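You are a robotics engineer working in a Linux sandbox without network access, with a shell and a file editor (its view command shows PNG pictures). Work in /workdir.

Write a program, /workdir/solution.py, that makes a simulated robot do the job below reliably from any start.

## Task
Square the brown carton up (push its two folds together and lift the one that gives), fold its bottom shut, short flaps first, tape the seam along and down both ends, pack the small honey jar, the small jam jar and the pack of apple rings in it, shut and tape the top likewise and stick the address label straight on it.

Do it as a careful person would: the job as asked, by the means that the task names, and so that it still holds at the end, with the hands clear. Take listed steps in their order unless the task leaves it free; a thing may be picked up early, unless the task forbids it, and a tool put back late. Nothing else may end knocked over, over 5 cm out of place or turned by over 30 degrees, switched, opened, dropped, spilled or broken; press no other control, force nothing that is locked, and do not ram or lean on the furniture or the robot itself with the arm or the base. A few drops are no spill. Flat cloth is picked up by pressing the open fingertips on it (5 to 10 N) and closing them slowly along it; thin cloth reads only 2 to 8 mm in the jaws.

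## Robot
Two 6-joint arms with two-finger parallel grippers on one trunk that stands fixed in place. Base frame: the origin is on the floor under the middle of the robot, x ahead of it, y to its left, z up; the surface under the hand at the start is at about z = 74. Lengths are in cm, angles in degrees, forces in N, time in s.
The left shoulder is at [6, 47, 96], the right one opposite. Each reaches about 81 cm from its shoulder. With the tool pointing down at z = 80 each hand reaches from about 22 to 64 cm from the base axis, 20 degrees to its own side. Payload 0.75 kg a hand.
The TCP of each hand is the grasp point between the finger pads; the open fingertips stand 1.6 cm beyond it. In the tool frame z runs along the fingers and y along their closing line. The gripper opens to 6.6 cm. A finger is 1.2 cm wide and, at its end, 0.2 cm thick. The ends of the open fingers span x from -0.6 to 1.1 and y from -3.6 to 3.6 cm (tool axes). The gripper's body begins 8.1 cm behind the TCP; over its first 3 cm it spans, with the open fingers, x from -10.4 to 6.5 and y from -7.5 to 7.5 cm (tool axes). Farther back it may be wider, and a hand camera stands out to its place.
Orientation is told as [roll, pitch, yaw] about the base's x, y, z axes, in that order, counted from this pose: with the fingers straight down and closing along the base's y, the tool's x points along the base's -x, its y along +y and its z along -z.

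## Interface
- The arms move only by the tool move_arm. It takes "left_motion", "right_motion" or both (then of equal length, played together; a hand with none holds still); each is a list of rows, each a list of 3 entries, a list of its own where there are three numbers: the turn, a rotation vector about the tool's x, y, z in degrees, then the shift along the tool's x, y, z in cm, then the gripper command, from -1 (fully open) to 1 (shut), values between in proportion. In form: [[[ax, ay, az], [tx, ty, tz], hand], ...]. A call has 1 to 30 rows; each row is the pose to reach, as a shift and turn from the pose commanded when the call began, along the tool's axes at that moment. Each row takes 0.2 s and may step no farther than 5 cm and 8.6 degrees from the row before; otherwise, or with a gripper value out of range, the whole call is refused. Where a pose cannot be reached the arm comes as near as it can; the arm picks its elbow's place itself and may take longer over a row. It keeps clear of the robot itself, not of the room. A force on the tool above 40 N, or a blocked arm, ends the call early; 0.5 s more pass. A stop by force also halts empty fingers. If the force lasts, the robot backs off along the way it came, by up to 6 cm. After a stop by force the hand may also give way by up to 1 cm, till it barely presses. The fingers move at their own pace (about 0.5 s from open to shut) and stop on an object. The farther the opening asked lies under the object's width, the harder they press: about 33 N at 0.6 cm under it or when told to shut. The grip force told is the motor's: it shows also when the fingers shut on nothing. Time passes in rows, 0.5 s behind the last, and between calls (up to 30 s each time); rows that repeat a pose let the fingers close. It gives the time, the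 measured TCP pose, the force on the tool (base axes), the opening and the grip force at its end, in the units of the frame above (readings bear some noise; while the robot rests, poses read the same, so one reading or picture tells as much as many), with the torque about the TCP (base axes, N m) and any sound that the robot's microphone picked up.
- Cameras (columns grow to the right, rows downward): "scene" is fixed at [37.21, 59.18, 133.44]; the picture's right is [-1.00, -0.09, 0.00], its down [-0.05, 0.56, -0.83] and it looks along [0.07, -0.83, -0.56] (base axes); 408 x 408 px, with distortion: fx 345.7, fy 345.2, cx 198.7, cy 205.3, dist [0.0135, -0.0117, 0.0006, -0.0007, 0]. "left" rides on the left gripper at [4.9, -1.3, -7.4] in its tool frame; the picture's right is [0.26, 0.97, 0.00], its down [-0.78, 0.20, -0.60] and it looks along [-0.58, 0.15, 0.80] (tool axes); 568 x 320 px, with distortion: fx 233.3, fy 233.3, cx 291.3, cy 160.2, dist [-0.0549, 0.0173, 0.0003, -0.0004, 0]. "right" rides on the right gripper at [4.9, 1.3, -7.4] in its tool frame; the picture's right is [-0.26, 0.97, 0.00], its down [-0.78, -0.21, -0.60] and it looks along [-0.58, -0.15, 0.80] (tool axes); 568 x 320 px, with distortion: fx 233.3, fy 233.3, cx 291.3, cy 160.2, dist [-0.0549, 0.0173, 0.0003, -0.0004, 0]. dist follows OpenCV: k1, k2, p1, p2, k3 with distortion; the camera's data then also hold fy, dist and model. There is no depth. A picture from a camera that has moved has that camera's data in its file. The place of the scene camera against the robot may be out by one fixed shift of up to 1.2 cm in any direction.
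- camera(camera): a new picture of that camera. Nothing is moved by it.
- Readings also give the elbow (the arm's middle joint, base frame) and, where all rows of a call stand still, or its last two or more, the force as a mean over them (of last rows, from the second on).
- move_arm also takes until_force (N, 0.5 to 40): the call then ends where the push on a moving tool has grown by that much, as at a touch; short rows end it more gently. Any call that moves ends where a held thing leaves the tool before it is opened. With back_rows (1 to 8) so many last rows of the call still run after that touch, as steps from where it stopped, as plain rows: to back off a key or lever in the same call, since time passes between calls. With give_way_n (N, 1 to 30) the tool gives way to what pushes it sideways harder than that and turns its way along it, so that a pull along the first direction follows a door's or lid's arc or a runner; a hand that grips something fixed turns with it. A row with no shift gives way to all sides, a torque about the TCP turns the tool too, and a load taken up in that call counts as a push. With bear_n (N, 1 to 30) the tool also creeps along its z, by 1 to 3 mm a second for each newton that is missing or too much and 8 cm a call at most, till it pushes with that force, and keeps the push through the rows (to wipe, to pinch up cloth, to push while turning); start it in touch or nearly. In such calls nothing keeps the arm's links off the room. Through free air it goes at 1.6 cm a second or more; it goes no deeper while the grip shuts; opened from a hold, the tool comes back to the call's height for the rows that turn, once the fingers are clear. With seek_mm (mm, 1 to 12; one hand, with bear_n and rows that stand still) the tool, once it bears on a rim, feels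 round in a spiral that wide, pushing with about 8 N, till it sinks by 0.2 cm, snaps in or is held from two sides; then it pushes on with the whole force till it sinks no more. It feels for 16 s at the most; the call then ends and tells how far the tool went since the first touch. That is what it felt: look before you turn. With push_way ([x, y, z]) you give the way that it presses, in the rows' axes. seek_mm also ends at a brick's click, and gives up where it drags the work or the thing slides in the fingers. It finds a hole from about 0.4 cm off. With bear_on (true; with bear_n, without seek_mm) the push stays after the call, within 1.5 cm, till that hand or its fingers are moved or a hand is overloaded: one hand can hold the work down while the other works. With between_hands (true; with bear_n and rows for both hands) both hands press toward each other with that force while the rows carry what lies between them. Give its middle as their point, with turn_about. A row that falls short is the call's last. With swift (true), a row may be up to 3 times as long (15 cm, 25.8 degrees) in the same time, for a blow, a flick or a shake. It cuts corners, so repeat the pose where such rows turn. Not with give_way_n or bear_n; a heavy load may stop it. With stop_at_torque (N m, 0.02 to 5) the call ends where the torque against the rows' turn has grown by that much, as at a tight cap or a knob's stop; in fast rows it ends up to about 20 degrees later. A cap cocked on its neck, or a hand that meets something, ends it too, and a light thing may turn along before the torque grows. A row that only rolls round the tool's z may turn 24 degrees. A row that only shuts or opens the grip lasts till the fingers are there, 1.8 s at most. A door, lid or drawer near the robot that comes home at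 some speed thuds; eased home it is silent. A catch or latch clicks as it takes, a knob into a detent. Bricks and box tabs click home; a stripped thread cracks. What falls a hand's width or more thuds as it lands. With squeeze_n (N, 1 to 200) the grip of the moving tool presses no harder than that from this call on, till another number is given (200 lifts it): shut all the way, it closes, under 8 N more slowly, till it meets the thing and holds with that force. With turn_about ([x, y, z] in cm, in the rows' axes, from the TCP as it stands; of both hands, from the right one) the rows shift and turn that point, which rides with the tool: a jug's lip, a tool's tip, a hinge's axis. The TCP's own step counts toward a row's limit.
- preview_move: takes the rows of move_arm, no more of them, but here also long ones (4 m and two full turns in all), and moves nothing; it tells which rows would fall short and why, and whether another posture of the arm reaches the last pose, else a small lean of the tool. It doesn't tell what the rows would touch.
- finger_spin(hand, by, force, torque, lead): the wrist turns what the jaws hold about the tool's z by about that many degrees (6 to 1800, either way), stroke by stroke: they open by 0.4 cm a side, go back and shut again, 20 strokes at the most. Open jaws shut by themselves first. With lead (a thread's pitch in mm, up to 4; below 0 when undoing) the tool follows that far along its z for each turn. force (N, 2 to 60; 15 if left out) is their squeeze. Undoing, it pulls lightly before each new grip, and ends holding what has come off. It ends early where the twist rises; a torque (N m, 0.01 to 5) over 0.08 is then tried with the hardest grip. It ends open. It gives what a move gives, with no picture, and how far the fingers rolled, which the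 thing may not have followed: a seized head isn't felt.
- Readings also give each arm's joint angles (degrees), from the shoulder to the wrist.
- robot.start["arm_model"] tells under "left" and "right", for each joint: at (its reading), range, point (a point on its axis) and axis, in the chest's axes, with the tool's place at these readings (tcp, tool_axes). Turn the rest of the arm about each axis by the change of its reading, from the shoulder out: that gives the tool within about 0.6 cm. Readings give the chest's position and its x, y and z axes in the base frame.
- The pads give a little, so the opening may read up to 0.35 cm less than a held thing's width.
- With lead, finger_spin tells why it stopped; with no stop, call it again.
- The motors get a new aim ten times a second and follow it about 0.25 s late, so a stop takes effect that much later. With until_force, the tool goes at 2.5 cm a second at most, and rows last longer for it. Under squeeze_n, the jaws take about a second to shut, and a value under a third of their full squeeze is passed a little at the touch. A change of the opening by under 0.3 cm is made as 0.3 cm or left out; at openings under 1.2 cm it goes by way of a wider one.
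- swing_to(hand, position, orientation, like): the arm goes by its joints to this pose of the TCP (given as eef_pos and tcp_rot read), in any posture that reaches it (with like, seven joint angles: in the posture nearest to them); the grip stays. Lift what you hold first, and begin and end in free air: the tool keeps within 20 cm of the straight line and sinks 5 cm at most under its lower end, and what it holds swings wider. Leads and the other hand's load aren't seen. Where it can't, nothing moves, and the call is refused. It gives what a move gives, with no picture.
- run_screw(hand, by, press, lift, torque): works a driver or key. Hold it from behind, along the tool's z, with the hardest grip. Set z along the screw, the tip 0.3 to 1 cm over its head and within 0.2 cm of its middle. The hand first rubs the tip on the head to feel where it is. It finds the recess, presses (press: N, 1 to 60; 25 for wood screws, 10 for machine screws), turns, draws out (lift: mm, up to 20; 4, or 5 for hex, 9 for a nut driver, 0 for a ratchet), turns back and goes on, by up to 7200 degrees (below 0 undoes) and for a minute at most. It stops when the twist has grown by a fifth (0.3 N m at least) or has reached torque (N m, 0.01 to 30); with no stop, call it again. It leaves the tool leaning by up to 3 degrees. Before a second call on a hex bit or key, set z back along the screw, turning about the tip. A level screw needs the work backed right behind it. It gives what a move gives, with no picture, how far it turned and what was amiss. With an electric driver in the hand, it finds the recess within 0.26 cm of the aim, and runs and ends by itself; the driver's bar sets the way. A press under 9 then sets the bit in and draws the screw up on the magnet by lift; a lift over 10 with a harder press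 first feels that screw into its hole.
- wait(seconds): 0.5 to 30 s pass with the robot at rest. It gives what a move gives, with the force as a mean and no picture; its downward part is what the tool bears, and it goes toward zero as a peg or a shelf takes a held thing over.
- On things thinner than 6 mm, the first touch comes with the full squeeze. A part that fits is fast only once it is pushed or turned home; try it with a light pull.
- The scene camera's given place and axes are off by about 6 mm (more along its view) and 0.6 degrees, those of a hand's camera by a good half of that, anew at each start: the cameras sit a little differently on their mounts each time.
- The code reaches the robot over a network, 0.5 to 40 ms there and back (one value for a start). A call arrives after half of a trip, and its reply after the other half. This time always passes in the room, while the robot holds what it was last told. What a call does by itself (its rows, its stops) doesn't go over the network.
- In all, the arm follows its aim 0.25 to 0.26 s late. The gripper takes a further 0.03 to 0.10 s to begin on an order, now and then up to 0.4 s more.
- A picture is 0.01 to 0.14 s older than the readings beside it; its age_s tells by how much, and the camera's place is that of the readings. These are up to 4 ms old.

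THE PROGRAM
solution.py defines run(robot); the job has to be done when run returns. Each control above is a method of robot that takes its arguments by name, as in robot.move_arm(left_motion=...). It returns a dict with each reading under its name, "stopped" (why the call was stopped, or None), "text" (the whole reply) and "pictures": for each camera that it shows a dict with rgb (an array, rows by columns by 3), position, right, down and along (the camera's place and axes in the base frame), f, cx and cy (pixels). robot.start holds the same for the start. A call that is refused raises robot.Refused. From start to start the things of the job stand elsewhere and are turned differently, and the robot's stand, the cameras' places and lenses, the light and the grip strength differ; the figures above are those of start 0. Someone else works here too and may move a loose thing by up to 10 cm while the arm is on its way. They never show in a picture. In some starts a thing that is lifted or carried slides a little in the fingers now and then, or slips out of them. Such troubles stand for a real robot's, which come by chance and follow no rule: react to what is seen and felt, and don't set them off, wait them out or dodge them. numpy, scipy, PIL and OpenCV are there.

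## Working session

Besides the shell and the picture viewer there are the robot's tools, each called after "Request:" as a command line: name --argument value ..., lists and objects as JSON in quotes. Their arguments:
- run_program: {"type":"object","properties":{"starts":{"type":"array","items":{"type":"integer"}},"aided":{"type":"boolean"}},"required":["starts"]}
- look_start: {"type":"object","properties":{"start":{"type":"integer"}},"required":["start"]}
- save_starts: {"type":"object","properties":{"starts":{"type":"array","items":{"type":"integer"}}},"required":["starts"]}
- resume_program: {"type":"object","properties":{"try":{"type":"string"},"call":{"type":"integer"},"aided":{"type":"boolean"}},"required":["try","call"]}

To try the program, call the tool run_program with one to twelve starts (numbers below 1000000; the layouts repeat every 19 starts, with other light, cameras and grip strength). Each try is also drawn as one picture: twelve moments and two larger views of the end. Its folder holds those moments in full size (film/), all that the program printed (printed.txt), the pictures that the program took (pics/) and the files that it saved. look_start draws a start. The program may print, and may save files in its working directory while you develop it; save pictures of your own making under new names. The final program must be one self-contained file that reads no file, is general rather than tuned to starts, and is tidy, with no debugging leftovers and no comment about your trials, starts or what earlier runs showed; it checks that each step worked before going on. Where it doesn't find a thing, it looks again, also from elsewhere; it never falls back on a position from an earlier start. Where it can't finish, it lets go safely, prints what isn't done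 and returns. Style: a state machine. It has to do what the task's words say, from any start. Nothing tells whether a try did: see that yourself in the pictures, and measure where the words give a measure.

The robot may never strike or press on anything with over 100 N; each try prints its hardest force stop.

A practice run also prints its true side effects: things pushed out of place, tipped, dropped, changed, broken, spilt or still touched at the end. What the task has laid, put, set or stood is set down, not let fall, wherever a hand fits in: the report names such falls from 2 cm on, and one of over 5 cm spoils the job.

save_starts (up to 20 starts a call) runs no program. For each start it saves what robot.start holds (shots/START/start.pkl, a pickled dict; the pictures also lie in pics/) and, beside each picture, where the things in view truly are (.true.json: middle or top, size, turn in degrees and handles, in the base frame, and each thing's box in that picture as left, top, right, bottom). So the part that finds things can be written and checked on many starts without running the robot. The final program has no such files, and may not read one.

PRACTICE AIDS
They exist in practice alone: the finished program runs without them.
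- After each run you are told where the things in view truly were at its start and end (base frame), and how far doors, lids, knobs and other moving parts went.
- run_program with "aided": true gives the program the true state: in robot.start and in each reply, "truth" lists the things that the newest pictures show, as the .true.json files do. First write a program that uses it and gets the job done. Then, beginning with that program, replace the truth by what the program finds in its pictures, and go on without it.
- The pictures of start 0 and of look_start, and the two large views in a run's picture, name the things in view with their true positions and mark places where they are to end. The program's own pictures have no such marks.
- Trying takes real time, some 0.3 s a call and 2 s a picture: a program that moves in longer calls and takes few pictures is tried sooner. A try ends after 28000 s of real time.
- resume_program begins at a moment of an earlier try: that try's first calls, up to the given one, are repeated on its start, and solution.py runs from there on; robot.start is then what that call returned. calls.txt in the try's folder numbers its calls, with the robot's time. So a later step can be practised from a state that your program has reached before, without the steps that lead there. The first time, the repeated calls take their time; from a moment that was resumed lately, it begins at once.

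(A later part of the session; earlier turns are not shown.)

```bash
cd /workdir && cat dev/src/f_bench.py
```

```text
# ---------------------------------------------------------------- getting about and finding things

TABLE_TOP = (pose((40, 0, TABLE - 10)), vec(60, 100, 10), 0)
FURNITURE = [(pose((-10, 0, 60)), vec(25, 70, 23.5), 1.6),  # the robot's base
             (pose((6, -47, 86)), vec(0, 0, 6), 8.5),  # the foot of its right arm
             (pose((70, -12, TABLE), ry(22)) @ pose((10, 0, 15)), vec(10, 36, 20), 0),  # the placard behind the work
             (pose((60, -106, 90)), vec(40, 30, 45), 0)]  # the counter on the right, and what stands on it
WORK_ZONE = vec(40, -16, 82)

Hold = collections.namedtuple("Hold", "what pose low high")  # what a hand holds, where it took it, and its width


def supported(support, least=25, share=0.55):
    """Whether enough of an outline was found where the model puts it."""
    found, open_view = np.sum(support, axis=0)
    return found >= least and found >= share * open_view


def merit(result):
    """The samples of its outline that a fit has found, less those that it has missed."""
    found, open_view = np.sum(result[2], axis=0)
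    return 2 * found - open_view


class Bench:
    """The robot together with what it knows of the things on the table."""

    def __init__(self, robot):
        self.rig = Rig(robot)
        self.arms = self.rig.arms
        self.eyes = Eyes(self.rig)
        self.perches = {}
        self.places = {}  # of the things, by name
        self.carton = None  # the carton's place as the last step should have left it,
        self.before = None  # and as it was last seen
        self.pictures = []  # in which it was last seen
        self.doubted = None  # its place when a glance last failed to confirm it
        self.lost = set()  # things that are no longer at their places
        self.holds = {}  # by hand

    @property
    def lying(self):
        return len(self.carton) == 4

    @property
    def frame(self):
        """Of the lying carton the middle as it lay flat, of the standing one the middle of its rim."""
        return planar(*self.carton[:3 if self.lying else 4])

    # ------------------------------------------------------------ room to move

    def solids(self, without=()):
        return FURNITURE + [solid for thing in THINGS if thing.name in self.places and thing not in without
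                            for solid in thing.solids(self.places[thing.name])]

    def carton_solids(self):
        return [] if self.carton is None else [carton_solid(carton_model(self.carton))]

    def room(self, hand, poses, solids, gap=OPEN):
        """The least room that a hand has at some poses; six degrees of reach count as a centimetre."""
        slack = min(self.arms[hand].slack(M) for M in poses) / 6
        return slack if slack < -1 else min(slack, clearance(np.vstack([apply(M, hand_points(gap)) for M in poses]), solids))

    def travel(self, hand, way):
        other = self.arms[HANDS[hand == "left"]]
        M, joints, _ = other.chain(other.q)
        fore = pose((joints[2] + joints[3]) / 2, aim(joints[3] - joints[2], Z + X))
        body = [(M @ pose((-3, 0, -14)), vec(10, 7.5, 6.5), 1), (M @ pose((0, 0, -3)), vec(2, 4, 4.6), 1), (fore, vec(0, 0, 15), 5)]
        self.rig.travel(hand, way, [TABLE_TOP] + self.solids() + self.carton_solids() + body)

    def open_air(self, hand, M, floor=93):
        """Whether a pose is easy to take and well above everything on the table."""
        arm = self.arms[hand]
        q, points = arm.solve(M), apply(M, hand_points())
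        return arm.margin(q) > 8 and q[4] > 20 and np.all(points > (16, -66, floor)) and points[:, 0].max() < 60

    def choose_perches(self, scene):
        """For each idle hand a pose from which it sees the work without hiding it from the scene camera."""
        zone = cv2.convexHull(scene.project(grid([26, 56], [-38, 0], [TABLE, 91]))[0].astype(np.float32))
        for hand, ys in (("left", (36, 44, 52)), ("right", (-28, -34))):
            arm, options = self.arms[hand], []
            for offset in grid([-20, -10, 0, 10], ys, [22, 30, 38, 46]):
                for roll in heading(offset) + vec(40, 90, 140):
                    M = self.eyes.viewpoint(hand, WORK_ZONE, offset, roll)
                    if self.open_air(hand, M, 98):
                        q = arm.solve(M)
                        pixels = scene.project(np.vstack([arm.body(q), np.linspace(arm.shoulder, arm.chain(q)[1][2], 12)]))[0]
                        inside = vec(*(cv2.pointPolygonTest(zone, (float(u), float(v)), True) for u, v in pixels))
                        options.append((np.maximum(inside + 12, 0).mean() + np.linalg.norm(offset) / 20 + abs(q[[3, 5]]).sum() / 300, M))
            self.perches[hand] = min(options, key=lambda option: option[0])[1]

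    def perched(self, hand):
        return np.all(vec(*distance(self.arms[hand].tool, self.perches[hand])) < (5, 12))

    def park(self, *hands):
        for hand in hands:
            if not self.perched(hand):
                self.travel(hand, [self.perches[hand]])
            if self.arms[hand].jaws != OPEN:
                self.rig.go(hand, jaws=OPEN, hold=1, squeeze_n=200)

    def withdraw(self, hand):
        """Draw an empty hand back and up from whatever it touches."""
        M = self.arms[hand].tool
        if apply(M, hand_points())[:, 2].min() < 96:
            self.rig.go(hand, [M, shifted(backed(M, 2), Z), shifted(backed(M, 5), 8 * Z)], 0, step=1.5)

    # ------------------------------------------------------------ holding

    def miss(self, hand):
        """Where a hand's fingertips are, from where they were sent."""
        arm = self.arms[hand]
        return apply(arm.tool, Z * TIP) - apply(arm.goal, Z * TIP)

    def grip(self, hand, what, squeeze, low, high):
        """Shut a hand on something whose width lies between low and high."""
        self.holds[hand] = Hold(what, self.arms[hand].goal, low, high)
        self.rig.go(hand, jaws=0, hold=6, squeeze_n=squeeze)
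        self.check_grip(hand)

    def holding(self, hand):
        return hand in self.holds and self.holds[hand].low <= self.arms[hand].gap <= self.holds[hand].high

    def check_grip(self, hand):
        if not self.holding(hand):
            raise Trouble(f"the {hand} hand, open by {self.arms[hand].gap} cm, does not hold the {self.holds[hand].what}")

    def release(self, hand, jaws):
        del self.holds[hand]
        self.rig.go(hand, jaws=min(jaws, OPEN), hold=3, squeeze_n=200)

    # ------------------------------------------------------------ looking

    def look(self):
        """Pictures from the scene camera and from each hand that rests on its perch."""
        return [self.eyes.take(eye) for eye in ["scene"] + [hand for hand in HANDS if self.perched(hand)]]

    def views(self, hand, target, count, reach=(34, 44), side=Z, scatter=0):
        """Pictures of a target's side from postures that differ as much as they can."""
        arm, chance, options = self.arms[hand], self.eyes.chance, []
        floor = 93 if self.carton is None or self.lying and self.carton[3] < 20 else 102
        for _ in range(900):
            offset = rz(chance.uniform(0, 360)) @ ry(chance.uniform(0, 45)) @ Z * chance.uniform(*reach)
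            M = self.eyes.viewpoint(hand, target + scatter * chance.uniform((-1, -1, 0), (1, 1, 0)), offset, chance.uniform(0, 360))
            if unit(offset) @ side > 0.4 and self.open_air(hand, M, floor):
                options.append((M, arm.solve(M) * (2, 1, 1, 1, 1.5, 0.4)))
        chosen = options[:1]
        while 0 < len(chosen) < count:
            chosen.append(max(options, key=lambda option: min(np.linalg.norm(option[1] - q) for _, q in chosen)))
        pictures = []
        for M, _ in sorted(chosen, key=lambda option: option[1][5]):
            self.travel(hand, [M])
            pictures.append(self.eyes.take(hand))
        return pictures

    def find_flat(self, pictures):
        """The place of the flat carton, or None."""
        place, _, support = max((fit(CARTON, lying_carton, place, (3, 3, 8), pictures, reaches=(22, 14, 9, 6, 4, 3))
                                 for place in search(CARTON, lying_carton, ((30, 66), (-40, 10)), range(-150, -29, 10), pictures)), key=merit)
        return place if supported(support, 50) else None

    def fit_carton(self, guess):
        if len(guess) == 4:
            return fit(CARTON, lying_carton, guess, (2, 2, 5, 10), self.pictures)
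        guess = np.r_[guess[:3], RIM_ON_BOTTOM if on_bottom(guess) else RIM_ON_FLAPS, guess[4:]]
        return fit(CARTON, standing_carton, guess, (2, 2, 5, 0.15, 3, 10, 10, 10, 10), self.pictures)

    def find_carton(self):
        """Renew the carton's place: it is as the last step should have left it, or as before, or somewhere around."""
        self.pictures = self.look()
        guesses = [self.carton] + ([] if np.array_equal(self.carton, self.before) else [self.before])
        best = max(map(self.fit_carton, guesses), key=merit)
        if not supported(best[2], share=0.7):
            guesses += [np.r_[guess[:3], corner] for guess in guesses[:1] if len(guess) == 4 for corner in (2, 25, 50, 90) if abs(corner - guess[3]) > 12]
            starts = [np.r_[start, guess[3:]] for guess in guesses
                      for start in search(CARTON, lambda place: carton_model(np.r_[place, guess[3:]]), [(middle - 15, middle + 15) for middle in guess[:2]],
                                          guess[2] + np.arange(-90, 90, 15), self.pictures, 2)]
            best = max(best, *map(self.fit_carton, starts), key=merit)
        if not supported(best[2]):
            raise Trouble("the carton is not found")
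        place = best[0]
        if len(place) > 4 and not -160 < place[2] < 20:
            place = np.r_[place[:2], wrap(place[2] + 70, 180) - 70, place[3:5], np.roll(place[5:], 2)]
        self.carton, self.before = place, place.copy()

    def confirm_carton(self, leeway=1.2):
        """See by a glance that the carton is as it should be. A doubt that a good look has laid to rest is not raised again."""
        self.pictures = self.look()
        place, _, support = self.fit_carton(self.carton)
        off = np.any(abs(place - self.carton)[:4] > vec(1, 1, 4, 6) * leeway) or not supported(support, 0, 0.45)
        known = self.doubted is not None and len(self.doubted) == len(place) and np.all(abs(self.doubted - self.carton)[:4] < (0.7, 0.7, 2, 5))
        if off and support[:, 1].sum() > 40 and not known:
            self.doubted = self.carton.copy()
            raise Trouble("the carton is not as it should be")

    def approach(self, hand, way):
        """Bring a hand to the start of a way at the carton, which may have been moved meanwhile."""
        self.travel(hand, way)
        self.confirm_carton()

    def gone(self, thing):
        """Whether the latest pictures show that a thing is no longer at its place."""
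        before = self.places[thing.name]
        pictures = self.unhidden(self.pictures, before)
        if not pictures:
            return False
        place, _, support = fit(thing.parts, thing.model, before, (1, 1, 5, 0.1), pictures, reaches=(6, 4, 3))
        shares = [found / open_view for found, open_view in support if open_view >= 12]
        return bool(shares) and (max(shares) < 0.55 or np.linalg.norm(place[:2] - before[:2]) > 1.5)

    def unhidden(self, pictures, place):
        """Those pictures in which the carton does not stand in the way to a place."""
        target = vec(*place[:2], TABLE + 5)
        return [picture for picture in pictures
                if not self.carton_solids() or clearance(np.linspace(target, picture.pose[:3, 3], 40), self.carton_solids()) > 1.5]

    def refine(self, thing, place, pictures, spread=(1.5, 1.5, 10, 0.4), reaches=(9, 6, 4, 3, 3)):
        """The thing's place near the given one, how well the pictures show it there, and their support."""
        pictures = self.unhidden(pictures, place) or pictures
        place, _, support = fit(thing.parts, thing.model, place, spread, pictures, reaches=reaches)
        alike = np.mean([likeness(picture, thing.parts, thing.model(place), np.zeros((1, 3))) for picture in pictures])
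        return place, max(alike, 0) * support[:, 0].sum(), support

    def best_match(self, thing, zone, pictures):
        """The place in a zone at which the pictures best show a thing, and how well they do. No two goods share a place."""
        taken = [self.places[other.name][:2] for other in GOODS
                 if thing in GOODS and other is not thing and other.name in self.places and other.name not in self.lost]

        def best(starts):
            options = (self.refine(thing, np.r_[start, thing.foot], pictures) for start in starts)
            return max(((place, quality * all(np.linalg.norm(place[:2] - spot) > 4 for spot in taken)) for place, quality, _ in options),
                       key=lambda option: option[1])

        place = best(search(thing.parts, thing.model, zone, thing.yaws, pictures, 3 + len(taken)))[0]
        return best(place[:3] + rz(place[2]) @ shift for shift in (0 * X, 2.5 * X, -2.5 * X, 2.5 * Y, -2.5 * Y))

    def find_things(self, things, hand):
        """Look for things where they were last or where such things stand, then all over the table."""
        missing = list(things)
        for attempt in range(3):
            known = [self.places[thing.name][:2] for thing in missing if thing.name in self.places]
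            target = np.mean(known or np.transpose(missing[0].zone), axis=0)
            pictures = [self.eyes.take("scene")] + self.views(hand, vec(*target, 78), 4, (32 + 4 * attempt, 40 + 4 * attempt))
            for thing in list(missing):
                zone = [(middle - 15, middle + 15) for middle in self.places[thing.name][:2]] if thing.name in self.places else thing.zone
                place, quality = self.best_match(thing, WHOLE_TABLE if attempt == 2 else zone, pictures)
                if quality > thing.quality:
                    self.places[thing.name] = place
                    self.lost.discard(thing.name)
                    missing.remove(thing)
            self.park(hand)
            if not missing:
                return
        raise Trouble("not found: " + ", ".join(thing.name for thing in missing))

    def find_fallen(self, kinds, hand):
        """Look all around where a thing fell, then closely at the likeliest spot. Returns which of its kinds lies there."""
        place = self.places[kinds[0].name]
        for span, count in ((32, 7), (5, 4)):
            pictures = [self.eyes.take("scene")] + self.views(hand, vec(*place[:2], 78), count, scatter=span / 2)
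            zone = [np.clip((middle - span, middle + span), *limits) for middle, limits in zip(place, WHOLE_TABLE)]
            kind, place, quality = max(((kind, *self.best_match(kind, zone, pictures)) for kind in kinds), key=lambda option: option[2])
        if quality < kind.quality:
            raise Trouble(f"the fallen {kind.name} is not found")
        self.places[kind.name] = place
        return kind

    def close_look(self, thing, hand):
        """Renew a thing's place from the hand that hovers over it. Returns by how much that moves it."""
        before = self.places[thing.name]
        pictures = [self.eyes.take("scene"), self.eyes.take(hand)]
        place, _, support = self.refine(thing, before, pictures, (1, 1, 5, 0.1), (14, 9, 6, 4, 3))
        if not supported(support[-1:], 7, 0.35):
            self.find_things([thing], hand)
            raise Trouble(f"the {thing.name} had to be looked for anew")
        self.places[thing.name] = place
        return planar(*place) @ inverse(planar(*before))

    def tape_seen(self):
        """For spots along the tape's track, from the near wall over the top to the far wall: whether they differ from the card beside them."""
        track = np.r_[-13.3, -11.6, np.linspace(-9, 9, 10), 11.6, 13.3]
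        u = np.clip(track, -10.35, 10.35)
        spots = np.stack(np.broadcast_arrays(u[:, None], vec(-4.2, -1, 1, 4.2), (CARD + abs(u) - abs(track))[:, None]), -1)
        normals = np.where((abs(track) > 10.35)[:, None], np.sign(u)[:, None] * X, Z)
        contrast = np.zeros(len(track))
        for picture in self.pictures:
            pixels, seen = picture.project(apply(self.frame, spots))
            rays = apply(inverse(self.frame), picture.pose[:3, 3]) - spots[:, 0]
            facing = (rays * normals).sum(1) > 0.12 * np.linalg.norm(rays, axis=1)
            light = np.log(picture.sample(picture.rgb, pixels) + 5)
            light -= light.mean(2, keepdims=True)
            differences = np.linalg.norm(light[:, [1, 2]] - light[:, [0, 3]], axis=2).min(1)
            contrast = np.maximum(contrast, differences * (facing & seen.all(1) & (picture.share("dark", pixels).max(1) < 0.5)))
        return contrast
```

```bash
cd /workdir && ls runs/076_start211 | head -80; cat dev/calls.py; cat dev/sheet.py
```

```text
calls.txt
film
film.png
full.txt
log.pkl
p001_scene_survey.png
p005_scene_survey.png
p007_left_survey.png
p009_right_survey.png
p013_left_survey.png
p017_left_survey.png
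p020_left_survey.png
p023_left_survey.png
p026_left_survey.png
p029_left_survey.png
p032_left_survey.png
p035_left_survey.png
p041_right_survey.png
p045_right_survey.png
p049_right_survey.png
p053_right_survey.png
p056_right_survey.png
p059_right_survey.png
p063_right_survey.png
p067_right_survey.png
p070_scene_survey.png
p071_scene_take_stock.png
p076_right_take_stock.png
p081_right_take_stock.png
p086_right_take_stock.png
p092_right_take_stock.png
p096_scene_take_stock.png
p100_left_take_stock.png
p104_left_take_stock.png
p108_left_take_stock.png
p111_left_take_stock.png
p114_scene_assess.png
p116_left_assess.png
p118_right_assess.png
p120_scene_align.png
p122_left_align.png
p126_scene_align.png
p128_left_align.png
p130_scene_align.png
p132_left_align.png
p134_scene_align.png
p136_left_align.png
p140_scene_assess.png
p142_left_assess.png
p144_right_assess.png
p146_scene_align.png
p148_left_align.png
p152_scene_align.png
p154_left_align.png
p157_scene_assess.png
p159_left_assess.png
p161_right_assess.png
p166_scene_square.png
p173_scene_square.png
p176_scene_square.png
p181_scene_overbend.png
p192_scene_assess.png
p194_left_assess.png
p196_right_assess.png
p201_scene_stand_up.png
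p203_left_stand_up.png
p216_scene_assess.png
p218_left_assess.png
p220_right_assess.png
p223_scene_fold_short.png
p225_left_fold_short.png
p234_scene_assess.png
p236_left_assess.png
p238_right_assess.png
p241_scene_fold_short.png
p243_left_fold_short.png
p253_scene_assess.png
p255_left_assess.png
p257_right_assess.png
p259_scene_fold_far_long.png
"""calls.py RUN_startS a b [hands]: per call: goal tip, miss, force, load"""
exec(open('/workdir/dev/vlib.py').read()); exec(open('/workdir/dev/report.py').read())
lg=Log(sys.argv[1]); job=lg.job; a,b=int(sys.argv[2]),int(sys.argv[3]); hands=[h for h in HANDS if h[0] in (sys.argv[4] if len(sys.argv)>4 else 'lr')]
for i,e in enumerate(lg.log):
    if a<=e['n']<=b and e['kind']!='pic':
        s='%d %s %s'%(e['n'],e['kind'][:4],e['who'][0] if e['who'] else '')
        nx=e if 'tool' in e else lg.log[min(i+1,len(lg.log)-1)]
        for h in hands:
            job.arms[h].read(e['last']); M=job.arms[h].tool; G=nx['goal'][h]; t=apply(M,(0,0,TIP))
            s+=' | %s %s miss%s F%s ff%s g%.1f'%(h[0],f1(t),f1(t-apply(G,(0,0,TIP))),f0(e['last'][h+'_force']),f0(nx['load'][h][:3]),e['last'][h+'_finger_gap'])
        print(s)
"""sheet.py RUN cols scale n1 n2 ... [crop=x0,y0,x1,y1] -> view/a.png"""
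import sys,glob,cv2,numpy as np
run,c,s=sys.argv[1],int(sys.argv[2]),float(sys.argv[3]); crop=None; ims=[]
for a in sys.argv[4:]:
    if a.startswith('crop='): crop=[int(x) for x in a[5:].split(',')] if a[5:] else None; continue
    r=run
    if ':' in a: r,a=a.split(':')
    f=glob.glob('/workdir/runs/%s/p%03d_*'%(r,int(a)))[0] if a.isdigit() else glob.glob('/workdir/runs/%s/%s'%(r,a))[0]
    im=cv2.imread(f)
    if crop: im=im[crop[1]:crop[3],crop[0]:crop[2]]
    im=cv2.resize((255*(im/255)**.8).astype('uint8'),None,fx=s,fy=s,interpolation=cv2.INTER_CUBIC); cv2.putText(im,f.split('/')[-1][:22],(3,13),0,.45,(0,255,255),1); ims.append(im)
H=max(i.shape[0] for i in ims); W=max(i.shape[1] for i in ims)
ims=[np.pad(i,((0,H-i.shape[0]),(0,W-i.shape[1]),(0,0))) for i in ims]; ims+=[ims[0]*0]*(-len(ims)%c)
cv2.imwrite('/workdir/view/a.png',np.vstack([np.hstack(ims[i:i+c]) for i in range(0,len(ims),c)]))
```

```bash
cd /workdir && cat dev/harness.py | head -150
```

```text
import pickle,sys,time,copy,traceback,warnings; warnings.simplefilter('ignore')
sys.path.insert(0,'/workdir/dev')
import lib as L
cv2.setNumThreads(1)
_print=print; _full=open('full.txt','w')
def say(*a): _print(*a,file=_full,flush=True)
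def print(*a,**k):
    e=sys.exc_info()
    if e[0]: say('   at',[(x.name,x.lineno) for x in traceback.extract_tb(e[2])][1:6],'' if issubclass(e[0],Trouble) else 'BUG %r'%e[1])
    say('>>',*a)
    if 'quiet' not in OPTIONS: _print(str(a[0])[:100])
np.set_printoptions(precision=1,suppress=True,linewidth=170)
class Proxy:
    def __init__(s,robot,n=0):
        s.r=robot; s.start=robot.start; s.Refused=robot.Refused; s.n=n; s.log=[]; s.truth=robot.start.get('truth',[]); s.seen={}; s.fresh={}; s.last=robot.start; s.state=''; s.heard=''
    def __getattr__(s,name):
        def f(**k):
            s.n+=1
            try: r=getattr(s.r,name)(**k)
            except s.Refused as e: say('  !!',s.n,name,'refused',str(e)[:150]); raise
            if 'clock' in r: s.last=r
            if 'truth' in r:
                s.truth=r['truth']
                if name=='camera':
                    for t in s.truth:
                        o=s.seen.get(t['name'])
                        if o and 'centre' in t and not t['name'].endswith(('flap','wall','apple','top')) and np.linalg.norm(np.subtract(o['centre'],t['centre']))>1.5: say('     moved',s.n,t['name'],f0(o['centre']),f0(t['centre']),t.get('yaw'),t.get('tilt',''))
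                    s.seen.update({t['name']:t for t in s.truth}); s.fresh.update({t['name']:t for t in s.truth})
            if name in('move_arm','swing_to'): s.fresh={}
            fr=sys._getframe(1); who=[]
            while fr:
                if isinstance(fr.f_locals.get('self'),Job) and fr.f_code.co_name not in('step','g'): who.append('%s:%d'%(fr.f_code.co_name,fr.f_lineno))
                fr=fr.f_back
            e=dict(kind='pic' if name=='camera' else name,n=s.n,t=time.time(),reply={a:b for a,b in r.items() if a not in('text','pictures')},last={a:b for a,b in s.last.items() if a not in('text','pictures','truth')},who=who,state=s.state,cam=k.get('camera'))
            if name!='camera': e['reply'].pop('truth',0)
            else:
                d=r['pictures'][k['camera']]; e['file']='p%03d_%s_%s.png'%(s.n,k['camera'],s.state); cv2.imwrite(e['file'],d['rgb'][...,::-1]); e['reply']['pictures']={k['camera']:{a:b for a,b in d.items() if a!='rgb'}}
            e['goal']={h:a.goal for h,a in s.job.arms.items()}; e['load']={h:a.load for h,a in s.job.arms.items()}
            if len(s.log): s.log[-1].update(goal=e['goal'],load=e['load'],tool={h:a.tool for h,a in s.job.arms.items()})
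            s.log.append(e)
            x=[l for l in r.get('text','').split('\n') if l.startswith(('stopped','heard')) or 'out of reach' in l]
            s.heard+=''.join(w.strip()[0] for l in x if l.startswith('heard') for w in l[6:].split(',') if w.strip() in('rip','snap'))+('.' if s.state=='tape' and name=='move_arm' else '')
            x=[l for l in x if not re.fullmatch(r'heard: (rip|snap|, )*',l)]
            if x: say('  !!',s.n,who[-1] if who else '',re.sub(r' \(the readings.*|the force on the tool passed its limit|stopped in ','',' | '.join(x))[:130])
            return r
        return f
def snapshot(job):
    return dict(job={k:v for k,v in vars(job).items() if k not in('rig','arms','eyes','pictures','visits','good')},visits=dict(job.visits),good=job.good and job.good.name,holds={h:tuple(v) for h,v in job.holds.items()},
        arms={h:vars(a) for h,a in job.arms.items()},eyes={k:v for k,v in vars(job.eyes).items() if k not in('rig','arms')},seen=job.rig.robot.seen)
exec(open('/workdir/dev/report.py').read())
def run(robot):
    snap=pickle.load(open(OPTIONS['resume'],'rb')) if 'resume' in OPTIONS else None
    px=Proxy(robot,snap['n'] if snap else 0); state='survey'
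    if snap: px.start=snap['start']; px.seen=snap['seen']
    job=px.job=Job(px); hook_job(job,px); t0=time.time()
    if snap: restore(job,snap); state=OPTIONS.get('goto',snap['state']); px.last=snap['last']
    else: pickle.dump(px.start,open('start.pkl','wb'))
    def dump():
        d=snapshot(job); d['job'].pop('holds'); pickle.dump(dict(d,n=px.n,state=state,start=dict(px.start,pictures={k:dict(v,rgb=None) for k,v in px.start['pictures'].items()}),last={a:b for a,b in px.last.items() if a!='pictures'}),open('snap_%04d_%s.pkl'%(px.n,state),'wb'))
        pickle.dump(px.log,open('log.pkl','wb'))
    try:
        if 'exp' in OPTIONS:
            exec(open('/workdir/'+OPTIONS['exp']).read(),globals()); px.state='exp'; state=experiment(job,px) or 'done'
        while state not in('done',OPTIONS.get('stop')):
            if time.time()-t0>60*float(OPTIONS.get('minutes',75)): print('OUT OF TIME'); break
            dump(); px.state=state; new=job.step(state)
            try: report(job,px,state,new,time.time()-t0)
            except Exception: traceback.print_exc(file=_full)
            state=new
    except Exception as e: print('CRASH',px.n,state,repr(e)[:90])
    finally: dump()
```

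```bash
cd /workdir && grep -n "" runs/076_start211/full.txt | sed -n 8,60p | cut -c1-200; python3 dev/calls.py 076_start211 305 352
```

```text
8:156 5m align>assess true(43.7 -24.1 -48.8 2.0)
9:161 5m assess>align true(43.7 -24.1 -48.5 2.0)
10:161 5m align>square
11:  !! 174 square:1624 row 21 (left hand):  at 42 N
12:     moved 176 brown carton (38 -19 74) (42 -22 75) -47.0 3
13:176 6m square>overbend cf98/93(-0.5 0.0 -0.2 -7.0)
14:191 7m overbend>assess cf143/141(-0.0 0.0 1.1 -4.9)
15:     moved 192 brown carton (42 -22 74) (43 -23 74) -48.0 0
16:196 7m assess>stand_up true(47.6 -28.0 -47.6 91.1)
17:215 8m stand_up>assess
18:     moved 216 brown carton (43 -23 74) (33 -21 86) -50.0 90
19:220 8m assess>fold_short true(39.0 -16.8 -49.8)(90 0 -0 0 0)
20:233 8m fold_short>assess
21:238 9m assess>fold_short true(38.5 -16.5 -50.5)(92 0 59 0 0)
22:252 9m fold_short>assess
23:257 9m assess>fold_far_long true(39.3 -17.2 -50.4)(92 0 58 0 57)
24:274 10m fold_far_long>assess
25:279 10m assess>fold_near_long true(40.0 -18.4 -51.2)(90 47 87 0 86)
26:293 11m fold_near_long>assess
27:298 11m assess>press_shut true(40.3 -18.2 -51.1)(90 46 86 47 86)
28:309 11m press_shut>take_gun true(40.2 -18.2 -51.1)(90 90 90 90 90)
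29:321 12m take_gun>tape
30:     moved 323 red tape gun (45 -60 77) (58 -41 101) 129.0 90
31:  !! 335 tape:1828 row 10 (left hand): the held thing left the tool; the commanded pose is now the measured one
32:   at [('tape', 1828), ('go', 396), ('move', 426), ('play', 460)] 
33:>> tape: stopped in row 10 (left hand): the held thing left the tool; the commanded pose is now the measured one
34:335 13m tape>recover ...........
35:335 13m recover>return_gun
36:349 14m return_gun>assess
37:     moved 350 brown carton (35 -23 86) (36 -11 86) -96.0 90
38:354 14m assess>check_tape true(43.1 -12.0 -95.8)(90 50 87 50 87)
39:>> check_tape: the tape is incomplete
40:362 14m check_tape>assess (1 1 6 2 3 8 0 0 3 3 4 4 1 1)
41:367 14m assess>take_stock LOST tape true(43.1 -12.0 -95.8)(90 50 87 50 87)
42:     moved 373 red tape gun (58 -41 101) (54 -58 77) 22.0 0
43:386 14m take_stock>assess ERR board(-0.3 -0.6 -1.1) ERR jam(-0.1 -0.6 0.0)
44:391 15m assess>press_shut true(43.1 -12.0 -95.8)(90 50 87 50 87)
45:402 15m press_shut>take_gun true(43.1 -11.9 -95.9)(90 90 90 90 90)
46:412 16m take_gun>tape
47:     moved 414 red tape gun (54 -58 77) (40 -39 101) 84.0 90
48:  !! 417 tape:1817 row 6 (right hand): the held thing left the tool; the commanded pose is now the measured one
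49:   at [('tape', 1817), ('roll', 64), ('roll', 1807), ('go', 396), ('move', 426)] 
50:>> tape: stopped in row 6 (right hand): the held thing left the tool; the commanded pose is now the measured one
51:417 16m tape>recover ..
52:424 16m recover>assess
53:429 16m assess>fetch_gun true(43.2 -12.1 -96.5)(90 52 87 52 87)
54:     moved 434 red tape gun (40 -39 101) (43 -51 79) 121.0 90
55:471 18m fetch_gun>topple_gun
56:477 18m topple_gun>assess
57:482 18m assess>fetch_gun true(43.2 -12.1 -96.5)(90 52 87 52 87)
58:     moved 487 red tape gun (43 -51 79) (48 -48 79) 107.0 90
59:523 20m fetch_gun>topple_gun
60:528 20m topple_gun>assess
305 move press_shut:1750 | l (36.3 -13.4 93.2) miss(-0.2 0.2 -1.3) F(2 -2 8) ff(0 0 -8) g6.6 | r (47.4 -40.5 118.8) miss(0.1 -0.2 0.1) F(5 -2 1) ff(0 0 0) g6.6
306 move press_shut:1751 | l (35.9 -13.6 91.3) miss(-0.5 0.1 0.2) F(-4 2 32) ff(0 0 -19) g3.6 | r (47.3 -40.5 118.8) miss(0.1 -0.2 0.1) F(6 -1 2) ff(0 0 0) g6.6
308 wait look:1195 | l (35.9 -13.6 91.3) miss(-0.5 0.1 0.2) F(-4 1 30) ff(0 0 -19) g3.6 | r (47.3 -40.5 118.9) miss(0.1 -0.2 0.1) F(5 -2 1) ff(0 0 0) g6.6
310 swin travel:1128 | l (35.9 -13.6 91.3) miss(-0.5 0.1 0.2) F(-3 1 30) ff(0 0 -19) g3.6 | r (50.4 -52.2 100.4) miss(0.0 0.1 -0.4) F(4 -1 3) ff(0 0 0) g6.6
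311 swin travel:1128 | l (35.9 -13.6 91.3) miss(-0.5 0.1 0.2) F(-2 2 29) ff(0 0 -19) g3.6 | r (41.3 -63.5 84.9) miss(-0.2 0.3 -1.1) F(7 -3 -2) ff(0 0 0) g6.6
313 wait close_look:1330 | l (35.9 -13.6 91.3) miss(-0.5 0.1 0.2) F(-2 0 30) ff(0 0 -19) g3.6 | r (41.3 -63.5 84.9) miss(-0.3 0.2 -1.1) F(7 -3 -1) ff(0 0 0) g6.6
315 move grip_gun:1772 | l (35.9 -13.6 91.3) miss(-0.5 0.1 0.2) F(-2 1 30) ff(0 0 -19) g3.6 | r (41.6 -63.9 76.0) miss(-0.1 -0.1 0.0) F(1 -0 2) ff(0 0 0) g4.6
316 move grip:1177 | l (36.0 -13.6 91.3) miss(-0.5 0.1 0.2) F(-2 -1 29) ff(0 0 -19) g3.6 | r (41.6 -63.6 75.8) miss(-0.0 0.2 -0.2) F(3 -2 8) ff(0 0 0) g2.2
317 move take_gun:1781 | l (36.0 -13.5 91.3) miss(-0.5 0.1 0.2) F(-3 1 29) ff(0 0 -19) g3.6 | r (47.2 -61.7 100.8) miss(-0.0 -0.1 -0.2) F(-10 3 -7) ff(0 0 3) g2.2
318 move take_gun:1782 | l (36.0 -13.5 91.3) miss(-0.5 0.1 0.2) F(-3 2 30) ff(0 0 -19) g3.6 | r (47.9 -61.4 100.8) miss(0.0 -0.1 -0.3) F(10 -4 -1) ff(0 0 3) g2.2
319 move take_gun:1783 | l (36.0 -13.5 91.3) miss(-0.4 0.1 0.2) F(-3 2 29) ff(0 0 -19) g3.6 | r (47.9 -61.5 100.9) miss(-0.0 -0.1 -0.2) F(8 -3 -3) ff(0 0 3) g2.2
320 move take_gun:1785 | l (36.0 -13.5 91.3) miss(-0.4 0.1 0.2) F(-5 6 27) ff(0 0 -19) g3.6 | r (54.2 -38.3 114.5) miss(0.0 -0.2 -0.2) F(-10 -1 -11) ff(0 0 3) g2.2
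321 move take_gun:1785 | l (36.0 -13.5 91.3) miss(-0.4 0.1 0.2) F(-5 5 27) ff(0 0 -19) g3.5 | r (53.5 -33.9 116.8) miss(0.0 -0.1 -0.3) F(-9 -2 -9) ff(0 0 3) g2.2
322 move roll:1807 | l (36.0 -13.5 91.3) miss(-0.4 0.1 0.2) F(-6 5 28) ff(0 0 -19) g3.5 | r (59.1 -40.9 105.2) miss(0.0 -0.2 -0.4) F(-15 4 -8) ff(0 0 3) g2.2
324 wait see_gun:1791 | l (36.0 -13.5 91.3) miss(-0.4 0.1 0.2) F(-4 6 28) ff(0 0 -19) g3.5 | r (59.1 -40.9 105.2) miss(0.0 -0.2 -0.4) F(-13 4 -7) ff(0 0 3) g2.2
326 move roll:1807 | l (36.0 -13.5 91.3) miss(-0.4 0.1 0.2) F(-4 4 29) ff(0 0 -19) g3.5 | r (60.0 -41.8 93.7) miss(-0.0 -0.1 -0.4) F(-14 4 -3) ff(0 0 3) g2.2
327 move roll:1807 | l (36.0 -13.5 91.3) miss(-0.4 0.1 0.2) F(-4 5 28) ff(0 0 -19) g3.5 | r (58.7 -39.8 92.9) miss(-0.4 0.8 -1.2) F(14 -6 -8) ff(-4 5 3) g2.9
328 move roll:1807 | l (36.0 -13.5 91.3) miss(-0.4 0.1 0.2) F(-4 5 29) ff(0 0 -19) g3.5 | r (59.0 -40.3 94.2) miss(-0.4 0.6 -0.6) F(-0 -0 -9) ff(-3 4 7) g2.8
329 move roll:1807 | l (36.0 -13.5 91.3) miss(-0.4 0.1 0.2) F(-5 5 29) ff(0 0 -19) g3.5 | r (58.9 -39.8 96.0) miss(-0.2 0.8 -0.6) F(16 -6 -7) ff(-3 4 7) g2.8
330 move roll:1807 | l (36.0 -13.5 91.3) miss(-0.4 0.1 0.2) F(-4 5 29) ff(0 0 -19) g3.5 | r (58.8 -39.9 96.8) miss(-0.3 0.7 -0.5) F(0 0 -9) ff(-3 4 7) g2.8
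331 move roll:1807 | l (36.0 -13.5 91.3) miss(-0.4 0.2 0.2) F(-5 4 29) ff(0 0 -19) g3.5 | r (58.9 -39.9 97.6) miss(-0.2 0.7 -0.4) F(2 -0 -9) ff(-3 4 7) g2.8
332 move roll:1807 | l (36.0 -13.5 91.3) miss(-0.4 0.2 0.2) F(-4 4 28) ff(0 0 -19) g3.5 | r (52.9 -32.9 106.3) miss(-0.3 0.3 -1.3) F(12 -2 -1) ff(-2 3 -1) g2.5
333 move roll:1807 | l (36.0 -13.5 91.3) miss(-0.4 0.2 0.2) F(-4 4 29) ff(0 0 -19) g3.5 | r (46.5 -25.5 108.2) miss(0.4 -1.1 -1.3) F(15 -4 2) ff(-2 2 -6) g2.8
334 move tape:1827 | l (36.5 -13.6 94.4) miss(0.0 0.1 -0.6) F(-1 3 -4) ff(0 0 0) g3.4 | r (45.8 -24.5 108.1) miss(-0.3 -0.0 -1.5) F(6 1 -2) ff(-2 2 -6) g2.3
335 move tape:1828 | l (43.4 -13.5 93.7) miss(0.0 0.0 0.0) F(-5 8 -1) ff(0 0 0) g0.0 | r (45.8 -24.5 108.1) miss(-0.4 -0.1 -1.5) F(2 0 -1) ff(-2 2 -6) g2.2
336 move return_gun:1856 | l (43.4 -13.6 93.8) miss(0.0 -0.1 0.1) F(-5 6 -1) ff(0 0 0) g0.0 | r (48.2 -27.2 113.9) miss(0.6 -0.3 -1.3) F(-9 -2 -10) ff(0 0 3) g2.2
337 move withdraw:1165 | l (43.7 -9.9 105.9) miss(-0.0 0.1 0.7) F(5 -7 -1) ff(0 0 0) g0.0 | r (48.2 -27.2 113.9) miss(0.6 -0.3 -1.3) F(-7 -2 -8) ff(0 0 3) g2.2
338 swin travel:1128 | l (45.1 1.5 101.8) miss(0.3 -0.3 -2.9) F(11 -8 0) ff(0 0 0) g0.0 | r (48.2 -27.2 113.9) miss(0.6 -0.3 -1.2) F(-6 -2 -9) ff(0 0 3) g2.2
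339 swin travel:1128 | l (41.5 13.0 102.5) miss(0.3 -0.2 -1.9) F(8 -3 -2) ff(0 0 0) g0.0 | r (48.2 -27.2 113.9) miss(0.6 -0.3 -1.2) F(-6 -1 -8) ff(0 0 3) g2.2
340 move park:1159 | l (41.1 13.2 104.1) miss(-0.1 -0.0 -0.3) F(8 -4 -1) ff(0 0 0) g6.6 | r (48.2 -27.2 113.9) miss(0.6 -0.3 -1.2) F(-6 -1 -8) ff(0 0 3) g2.2
341 move roll:1807 | l (41.1 13.2 104.1) miss(-0.1 0.0 -0.3) F(8 -4 -1) ff(0 0 0) g6.6 | r (54.8 -34.5 117.9) miss(0.5 0.0 -1.1) F(-12 -1 -13) ff(0 0 3) g2.2
342 move lay_gun_down:1844 | l (41.0 13.3 104.2) miss(-0.2 0.1 -0.2) F(5 -3 -1) ff(0 0 0) g6.6 | r (54.7 -54.5 101.0) miss(0.3 -0.4 -0.8) F(-1 -0 -1) ff(0 0 3) g2.2
343 move lay_gun_down:1844 | l (41.0 13.3 104.2) miss(-0.2 0.1 -0.2) F(5 -2 -2) ff(0 0 0) g6.6 | r (52.3 -59.9 96.9) miss(0.4 -0.2 -0.2) F(0 1 4) ff(0 0 3) g2.2
344 move lay_gun_down:1845 | l (41.0 13.3 104.3) miss(-0.2 0.1 -0.1) F(4 -2 -1) ff(0 0 0) g6.6 | r (42.1 -64.5 75.7) miss(0.5 -0.7 -0.3) F(2 1 3) ff(0 0 0) g2.2
345 move release:1189 | l (41.0 13.3 104.3) miss(-0.2 0.1 -0.1) F(4 -1 -1) ff(0 0 0) g6.6 | r (42.0 -64.5 75.7) miss(0.4 -0.7 -0.4) F(6 -3 -3) ff(0 0 0) g4.6
346 move lay_gun_down:1848 | l (41.0 13.3 104.3) miss(-0.2 0.1 -0.1) F(4 -1 -2) ff(0 0 0) g6.6 | r (42.0 -64.3 85.6) miss(0.5 -0.5 -0.5) F(0 -0 -5) ff(0 0 0) g4.6
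347 swin travel:1128 | l (41.0 13.3 104.3) miss(-0.2 0.1 -0.1) F(4 -1 -1) ff(0 0 0) g6.6 | r (50.3 -52.6 99.8) miss(-0.3 -0.2 -0.7) F(-8 4 -3) ff(0 0 0) g4.6
348 swin travel:1128 | l (41.0 13.3 104.4) miss(-0.2 0.2 -0.0) F(3 -1 -2) ff(0 0 0) g6.6 | r (47.5 -40.6 118.0) miss(0.2 -0.3 -0.7) F(-9 2 -7) ff(0 0 0) g4.6
349 move park:1159 | l (41.0 13.3 104.4) miss(-0.2 0.2 -0.0) F(3 -1 -0) ff(0 0 0) g6.6 | r (47.3 -40.3 118.5) miss(0.1 0.0 -0.2) F(1 -1 -3) ff(0 0 0) g6.6
351 wait look:1195 | l (41.0 13.3 104.4) miss(-0.2 0.2 -0.0) F(2 -2 -1) ff(0 0 0) g6.6 | r (47.3 -40.3 118.7) miss(0.0 0.0 -0.0) F(2 -0 -2) ff(0 0 0) g6.6
```

```bash
cd /workdir && ls runs/076_start211 | grep -E '^p(3[0-9][0-9]|4[0-2][0-9])'; sed -n 325,340p runs/076_start211/calls.txt | cut -c1-250
```

```text
p301_scene_press_shut.png
p303_right_press_shut.png
p307_scene_press_shut.png
p309_right_press_shut.png
p312_scene_take_gun.png
p314_right_take_gun.png
p323_scene_tape.png
p325_right_tape.png
p350_scene_assess.png
p352_left_assess.png
p354_right_assess.png
p357_left_check_tape.png
p361_right_check_tape.png
p363_scene_assess.png
p365_left_assess.png
p367_right_assess.png
p368_scene_take_stock.png
p373_right_take_stock.png
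p378_right_take_stock.png
p381_right_take_stock.png
p384_right_take_stock.png
p387_scene_assess.png
p389_left_assess.png
p391_right_assess.png
p394_scene_press_shut.png
p396_right_press_shut.png
p400_scene_press_shut.png
p402_right_press_shut.png
p404_scene_take_gun.png
p406_right_take_gun.png
p414_scene_tape.png
p416_right_tape.png
p425_scene_assess.png
p427_left_assess.png
p429_right_assess.png
325 477.4 s camera
326 479.8 s move_arm
327 482.5 s move_arm
328 484.6 s move_arm
329 486.0 s move_arm
330 486.9 s move_arm
331 487.8 s move_arm
332 494.4 s move_arm
333 499.7 s move_arm
334 502.2 s move_arm
335 505.3 s move_arm
336 508.0 s move_arm
337 510.6 s move_arm
338 512.0 s swing_to
339 513.4 s swing_to
340 514.3 s move_arm
```

```bash
cd /workdir && ls runs/076_start211/film; python3 dev/sheet.py 076_start211 3 1.2 307 323 325 350 414 416; cat dev/gunlog.py; python3 dev/gunlog.py 076_start211 322 336; python3 dev/gunlog.py 076_start210 300 380 | head -24
```

```text
00_0s.png
01_123s.png
02_236s.png
03_408s.png
04_556s.png
05_634s.png
06_817s.png
07_910s.png
08_1079s.png
09_1247s.png
10_1328s.png
11_1404s.png
"""gunlog.py RUN a b: believed roller (u,w,z,tilt) vs truth where known"""
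exec(open('/workdir/dev/vlib.py').read()); exec(open('/workdir/dev/report.py').read())
lg=Log(sys.argv[1],'tape',int(sys.argv[4]) if len(sys.argv)>4 else 0); job=lg.job; a,b=int(sys.argv[2]),int(sys.argv[3]); F=job.frame
def st(G):
    R=np.column_stack([-Z,X,-Y]).T@G[:3,:3]; return f1(apply(G,NOSE))+' t%.0f'%heading(R[:,0])
for i,e in enumerate(lg.log):
    if a<=e['n']<=b and e['kind']!='pic':
        job.arms['right'].read(e['last']); M=job.arms['right'].tool; nx=e if 'tool' in e else lg.log[min(i+1,len(lg.log)-1)]
        s='%d %s goal%s is%s F%s g%.2f'%(e['n'],e['who'][:2][-1],st(inverse(F)@nx['goal']['right']@job.gun_held),st(inverse(F)@M@job.gun_held),f0(F[:3,:3].T@e['last']['right_force']),e['last']['right_finger_gap'])
        job.arms['left'].read(e['last']); s+=' L'+f1(apply(inverse(F)@job.arms['left'].tool,Z*TIP))
        print(s)
322 roll:64 goal(15.0 0.0 3.0) t-40 is(15.2 -0.1 2.6) t-40 F(-12 -9 -8) g2.18 L(-6.3 -0.2 0.6)
324 tape:1816 goal(15.0 0.0 3.0) t-40 is(15.2 -0.1 2.6) t-40 F(-11 -8 -7) g2.18 L(-6.3 -0.2 0.6)
326 roll:64 goal(12.9 0.3 -1.9) t-63 is(12.9 0.2 -2.4) t-63 F(-12 -8 -3) g2.18 L(-6.3 -0.2 0.6)
327 roll:64 goal(11.4 0.3 -1.9) t-63 is(10.5 0.1 -3.0) t-63 F(13 8 -8) g2.85 L(-6.3 -0.2 0.6)
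328 roll:64 goal(11.4 0.3 0.7) t-69 is(10.6 0.0 0.5) t-70 F(-0 -0 -9) g2.81 L(-6.3 -0.2 0.6)
329 roll:64 goal(11.2 0.3 1.5) t-66 is(10.4 0.2 1.3) t-67 F(15 8 -7) g2.81 L(-6.3 -0.2 0.6)
330 roll:64 goal(11.2 0.3 2.2) t-66 is(10.4 0.2 2.1) t-67 F(-0 0 -9) g2.81 L(-6.3 -0.2 0.6)
331 roll:64 goal(11.2 0.3 2.9) t-66 is(10.4 0.3 2.8) t-67 F(2 1 -9) g2.81 L(-6.3 -0.2 0.6)
332 roll:64 goal(8.9 0.3 1.7) t-25 is(8.4 -0.4 0.6) t-25 F(9 8 -1) g2.50 L(-6.3 -0.2 0.6)
333 roll:64 goal(1.8 0.3 1.5) t-11 is(4.2 -0.7 -0.2) t-7 F(12 9 2) g2.81 L(-6.3 -0.2 0.6)
334 tape:1827 goal(1.8 0.3 1.5) t-11 is(1.8 -0.6 -0.0) t-10 F(3 6 -2) g2.30 L(-6.0 0.1 3.7)
335 tape:1828 goal(1.8 0.3 1.5) t-11 is(1.9 -0.7 -0.1) t-10 F(1 1 -1) g2.22 L(-1.7 5.6 3.0)
336 return_gun:1856 goal(4.9 -0.7 7.0) t-10 is(5.7 -0.9 5.7) t-9 F(-4 -8 -10) g2.18 L(-1.7 5.5 3.1)
300 find_carton:1229 goal(-2.1 -9.2 13.7) t-84 is(-2.0 -9.1 13.4) t-84 F(5 6 -1) g6.58 L(-42.5 22.5 22.2)
302 find_carton:1229 goal(-2.1 -9.2 13.7) t-84 is(-2.0 -9.2 13.5) t-84 F(6 5 -1) g6.58 L(-42.5 22.5 22.2)
304 approach:1257 goal(17.4 29.3 23.5) t-128 is(17.3 29.0 22.0) t-125 F(-6 -9 -2) g6.58 L(-42.6 22.5 22.2)
305 approach:1257 goal(39.8 20.8 18.6) t96 is(39.8 20.7 17.4) t96 F(0 -11 -1) g6.58 L(-42.6 22.5 22.2)
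306 approach:1257 goal(20.2 -10.2 -0.0) t51 is(20.5 -10.3 -0.4) t51 F(2 -6 -1) g6.58 L(-42.6 22.5 22.2)
308 confirm_carton:1247 goal(20.2 -10.2 -0.0) t51 is(20.4 -10.4 -0.4) t51 F(2 -6 -1) g6.58 L(-42.6 22.5 22.2)
310 fold_short:1699 goal(20.2 -10.2 -5.0) t51 is(20.2 -10.2 -5.2) t51 F(-0 2 3) g0.00 L(-42.6 22.5 22.2)
311 fold_short:1700 goal(20.2 -10.2 -6.0) t51 is(20.3 -10.1 -5.8) t51 F(-1 3 17) g0.00 L(-42.6 22.5 22.2)
312 fold_short:1701 goal(6.1 -10.6 -14.2) t23 is(6.1 -10.6 -14.5) t23 F(-1 10 3) g0.00 L(-42.6 22.5 22.3)
313 fold_short:1701 goal(0.4 -10.7 -15.6) t1 is(0.6 -10.8 -15.8) t2 F(0 2 6) g0.00 L(-42.6 22.5 22.3)
314 fold_short:1702 goal(0.4 -10.7 -15.6) t1 is(0.6 -10.9 -15.9) t1 F(-0 3 5) g0.00 L(-42.6 22.5 22.3)
315 fold_short:1703 goal(0.4 -10.7 -2.6) t1 is(0.3 -11.0 -3.2) t1 F(0 -7 -6) g0.00 L(-42.6 22.5 22.3)
316 park:1157 goal(-2.1 -9.2 21.7) t-84 is(-1.6 -8.7 20.6) t-85 F(7 7 1) g0.00 L(-42.6 22.5 22.3)
317 park:1157 goal(-2.1 -9.2 13.7) t-84 is(-2.1 -9.2 13.8) t-84 F(2 1 2) g0.00 L(-42.6 22.5 22.3)
318 fold_short:1705 goal(-2.1 -9.2 13.7) t-84 is(-2.0 -9.2 13.5) t-84 F(1 1 3) g6.55 L(-42.6 22.5 22.3)
320 find_carton:1229 goal(-2.1 -9.2 13.7) t-84 is(-2.0 -9.2 13.5) t-84 F(2 1 4) g6.55 L(-42.6 22.5 22.3)
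322 find_carton:1229 goal(-2.1 -9.2 13.7) t-84 is(-2.1 -9.2 13.5) t-84 F(1 1 4) g6.55 L(-42.6 22.5 22.3)
324 approach:1257 goal(-27.7 -11.4 5.1) t-50 is(-27.5 -11.8 4.8) t-50 F(-0 -10 -2) g6.55 L(-42.6 22.5 22.3)
326 confirm_carton:1247 goal(-27.7 -11.4 5.1) t-50 is(-27.5 -11.8 4.8) t-50 F(0 -11 -2) g6.55 L(-42.6 22.5 22.3)
328 fold_short:1699 goal(-27.7 -11.4 0.1) t-50 is(-27.9 -11.5 0.0) t-49 F(0 2 3) g0.00 L(-42.6 22.5 22.3)
329 fold_short:1700 goal(-27.7 -11.4 -0.9) t-50 is(-28.0 -11.3 -0.5) t-50 F(-0 4 20) g0.00 L(-42.6 22.5 22.3)
330 fold_short:1701 goal(-15.5 -11.2 -11.7) t-21 is(-15.5 -11.5 -11.9) t-21 F(-0 -1 -1) g0.00 L(-42.6 22.5 22.3)
331 fold_short:1701 goal(-10.3 -11.1 -15.6) t1 is(-10.4 -11.3 -15.7) t0 F(2 -10 2) g0.00 L(-42.6 22.5 22.3)
332 fold_short:1702 goal(-10.3 -11.1 -15.6) t1 is(-10.3 -11.3 -15.7) t1 F(1 -8 2) g0.00 L(-42.6 22.5 22.3)
```

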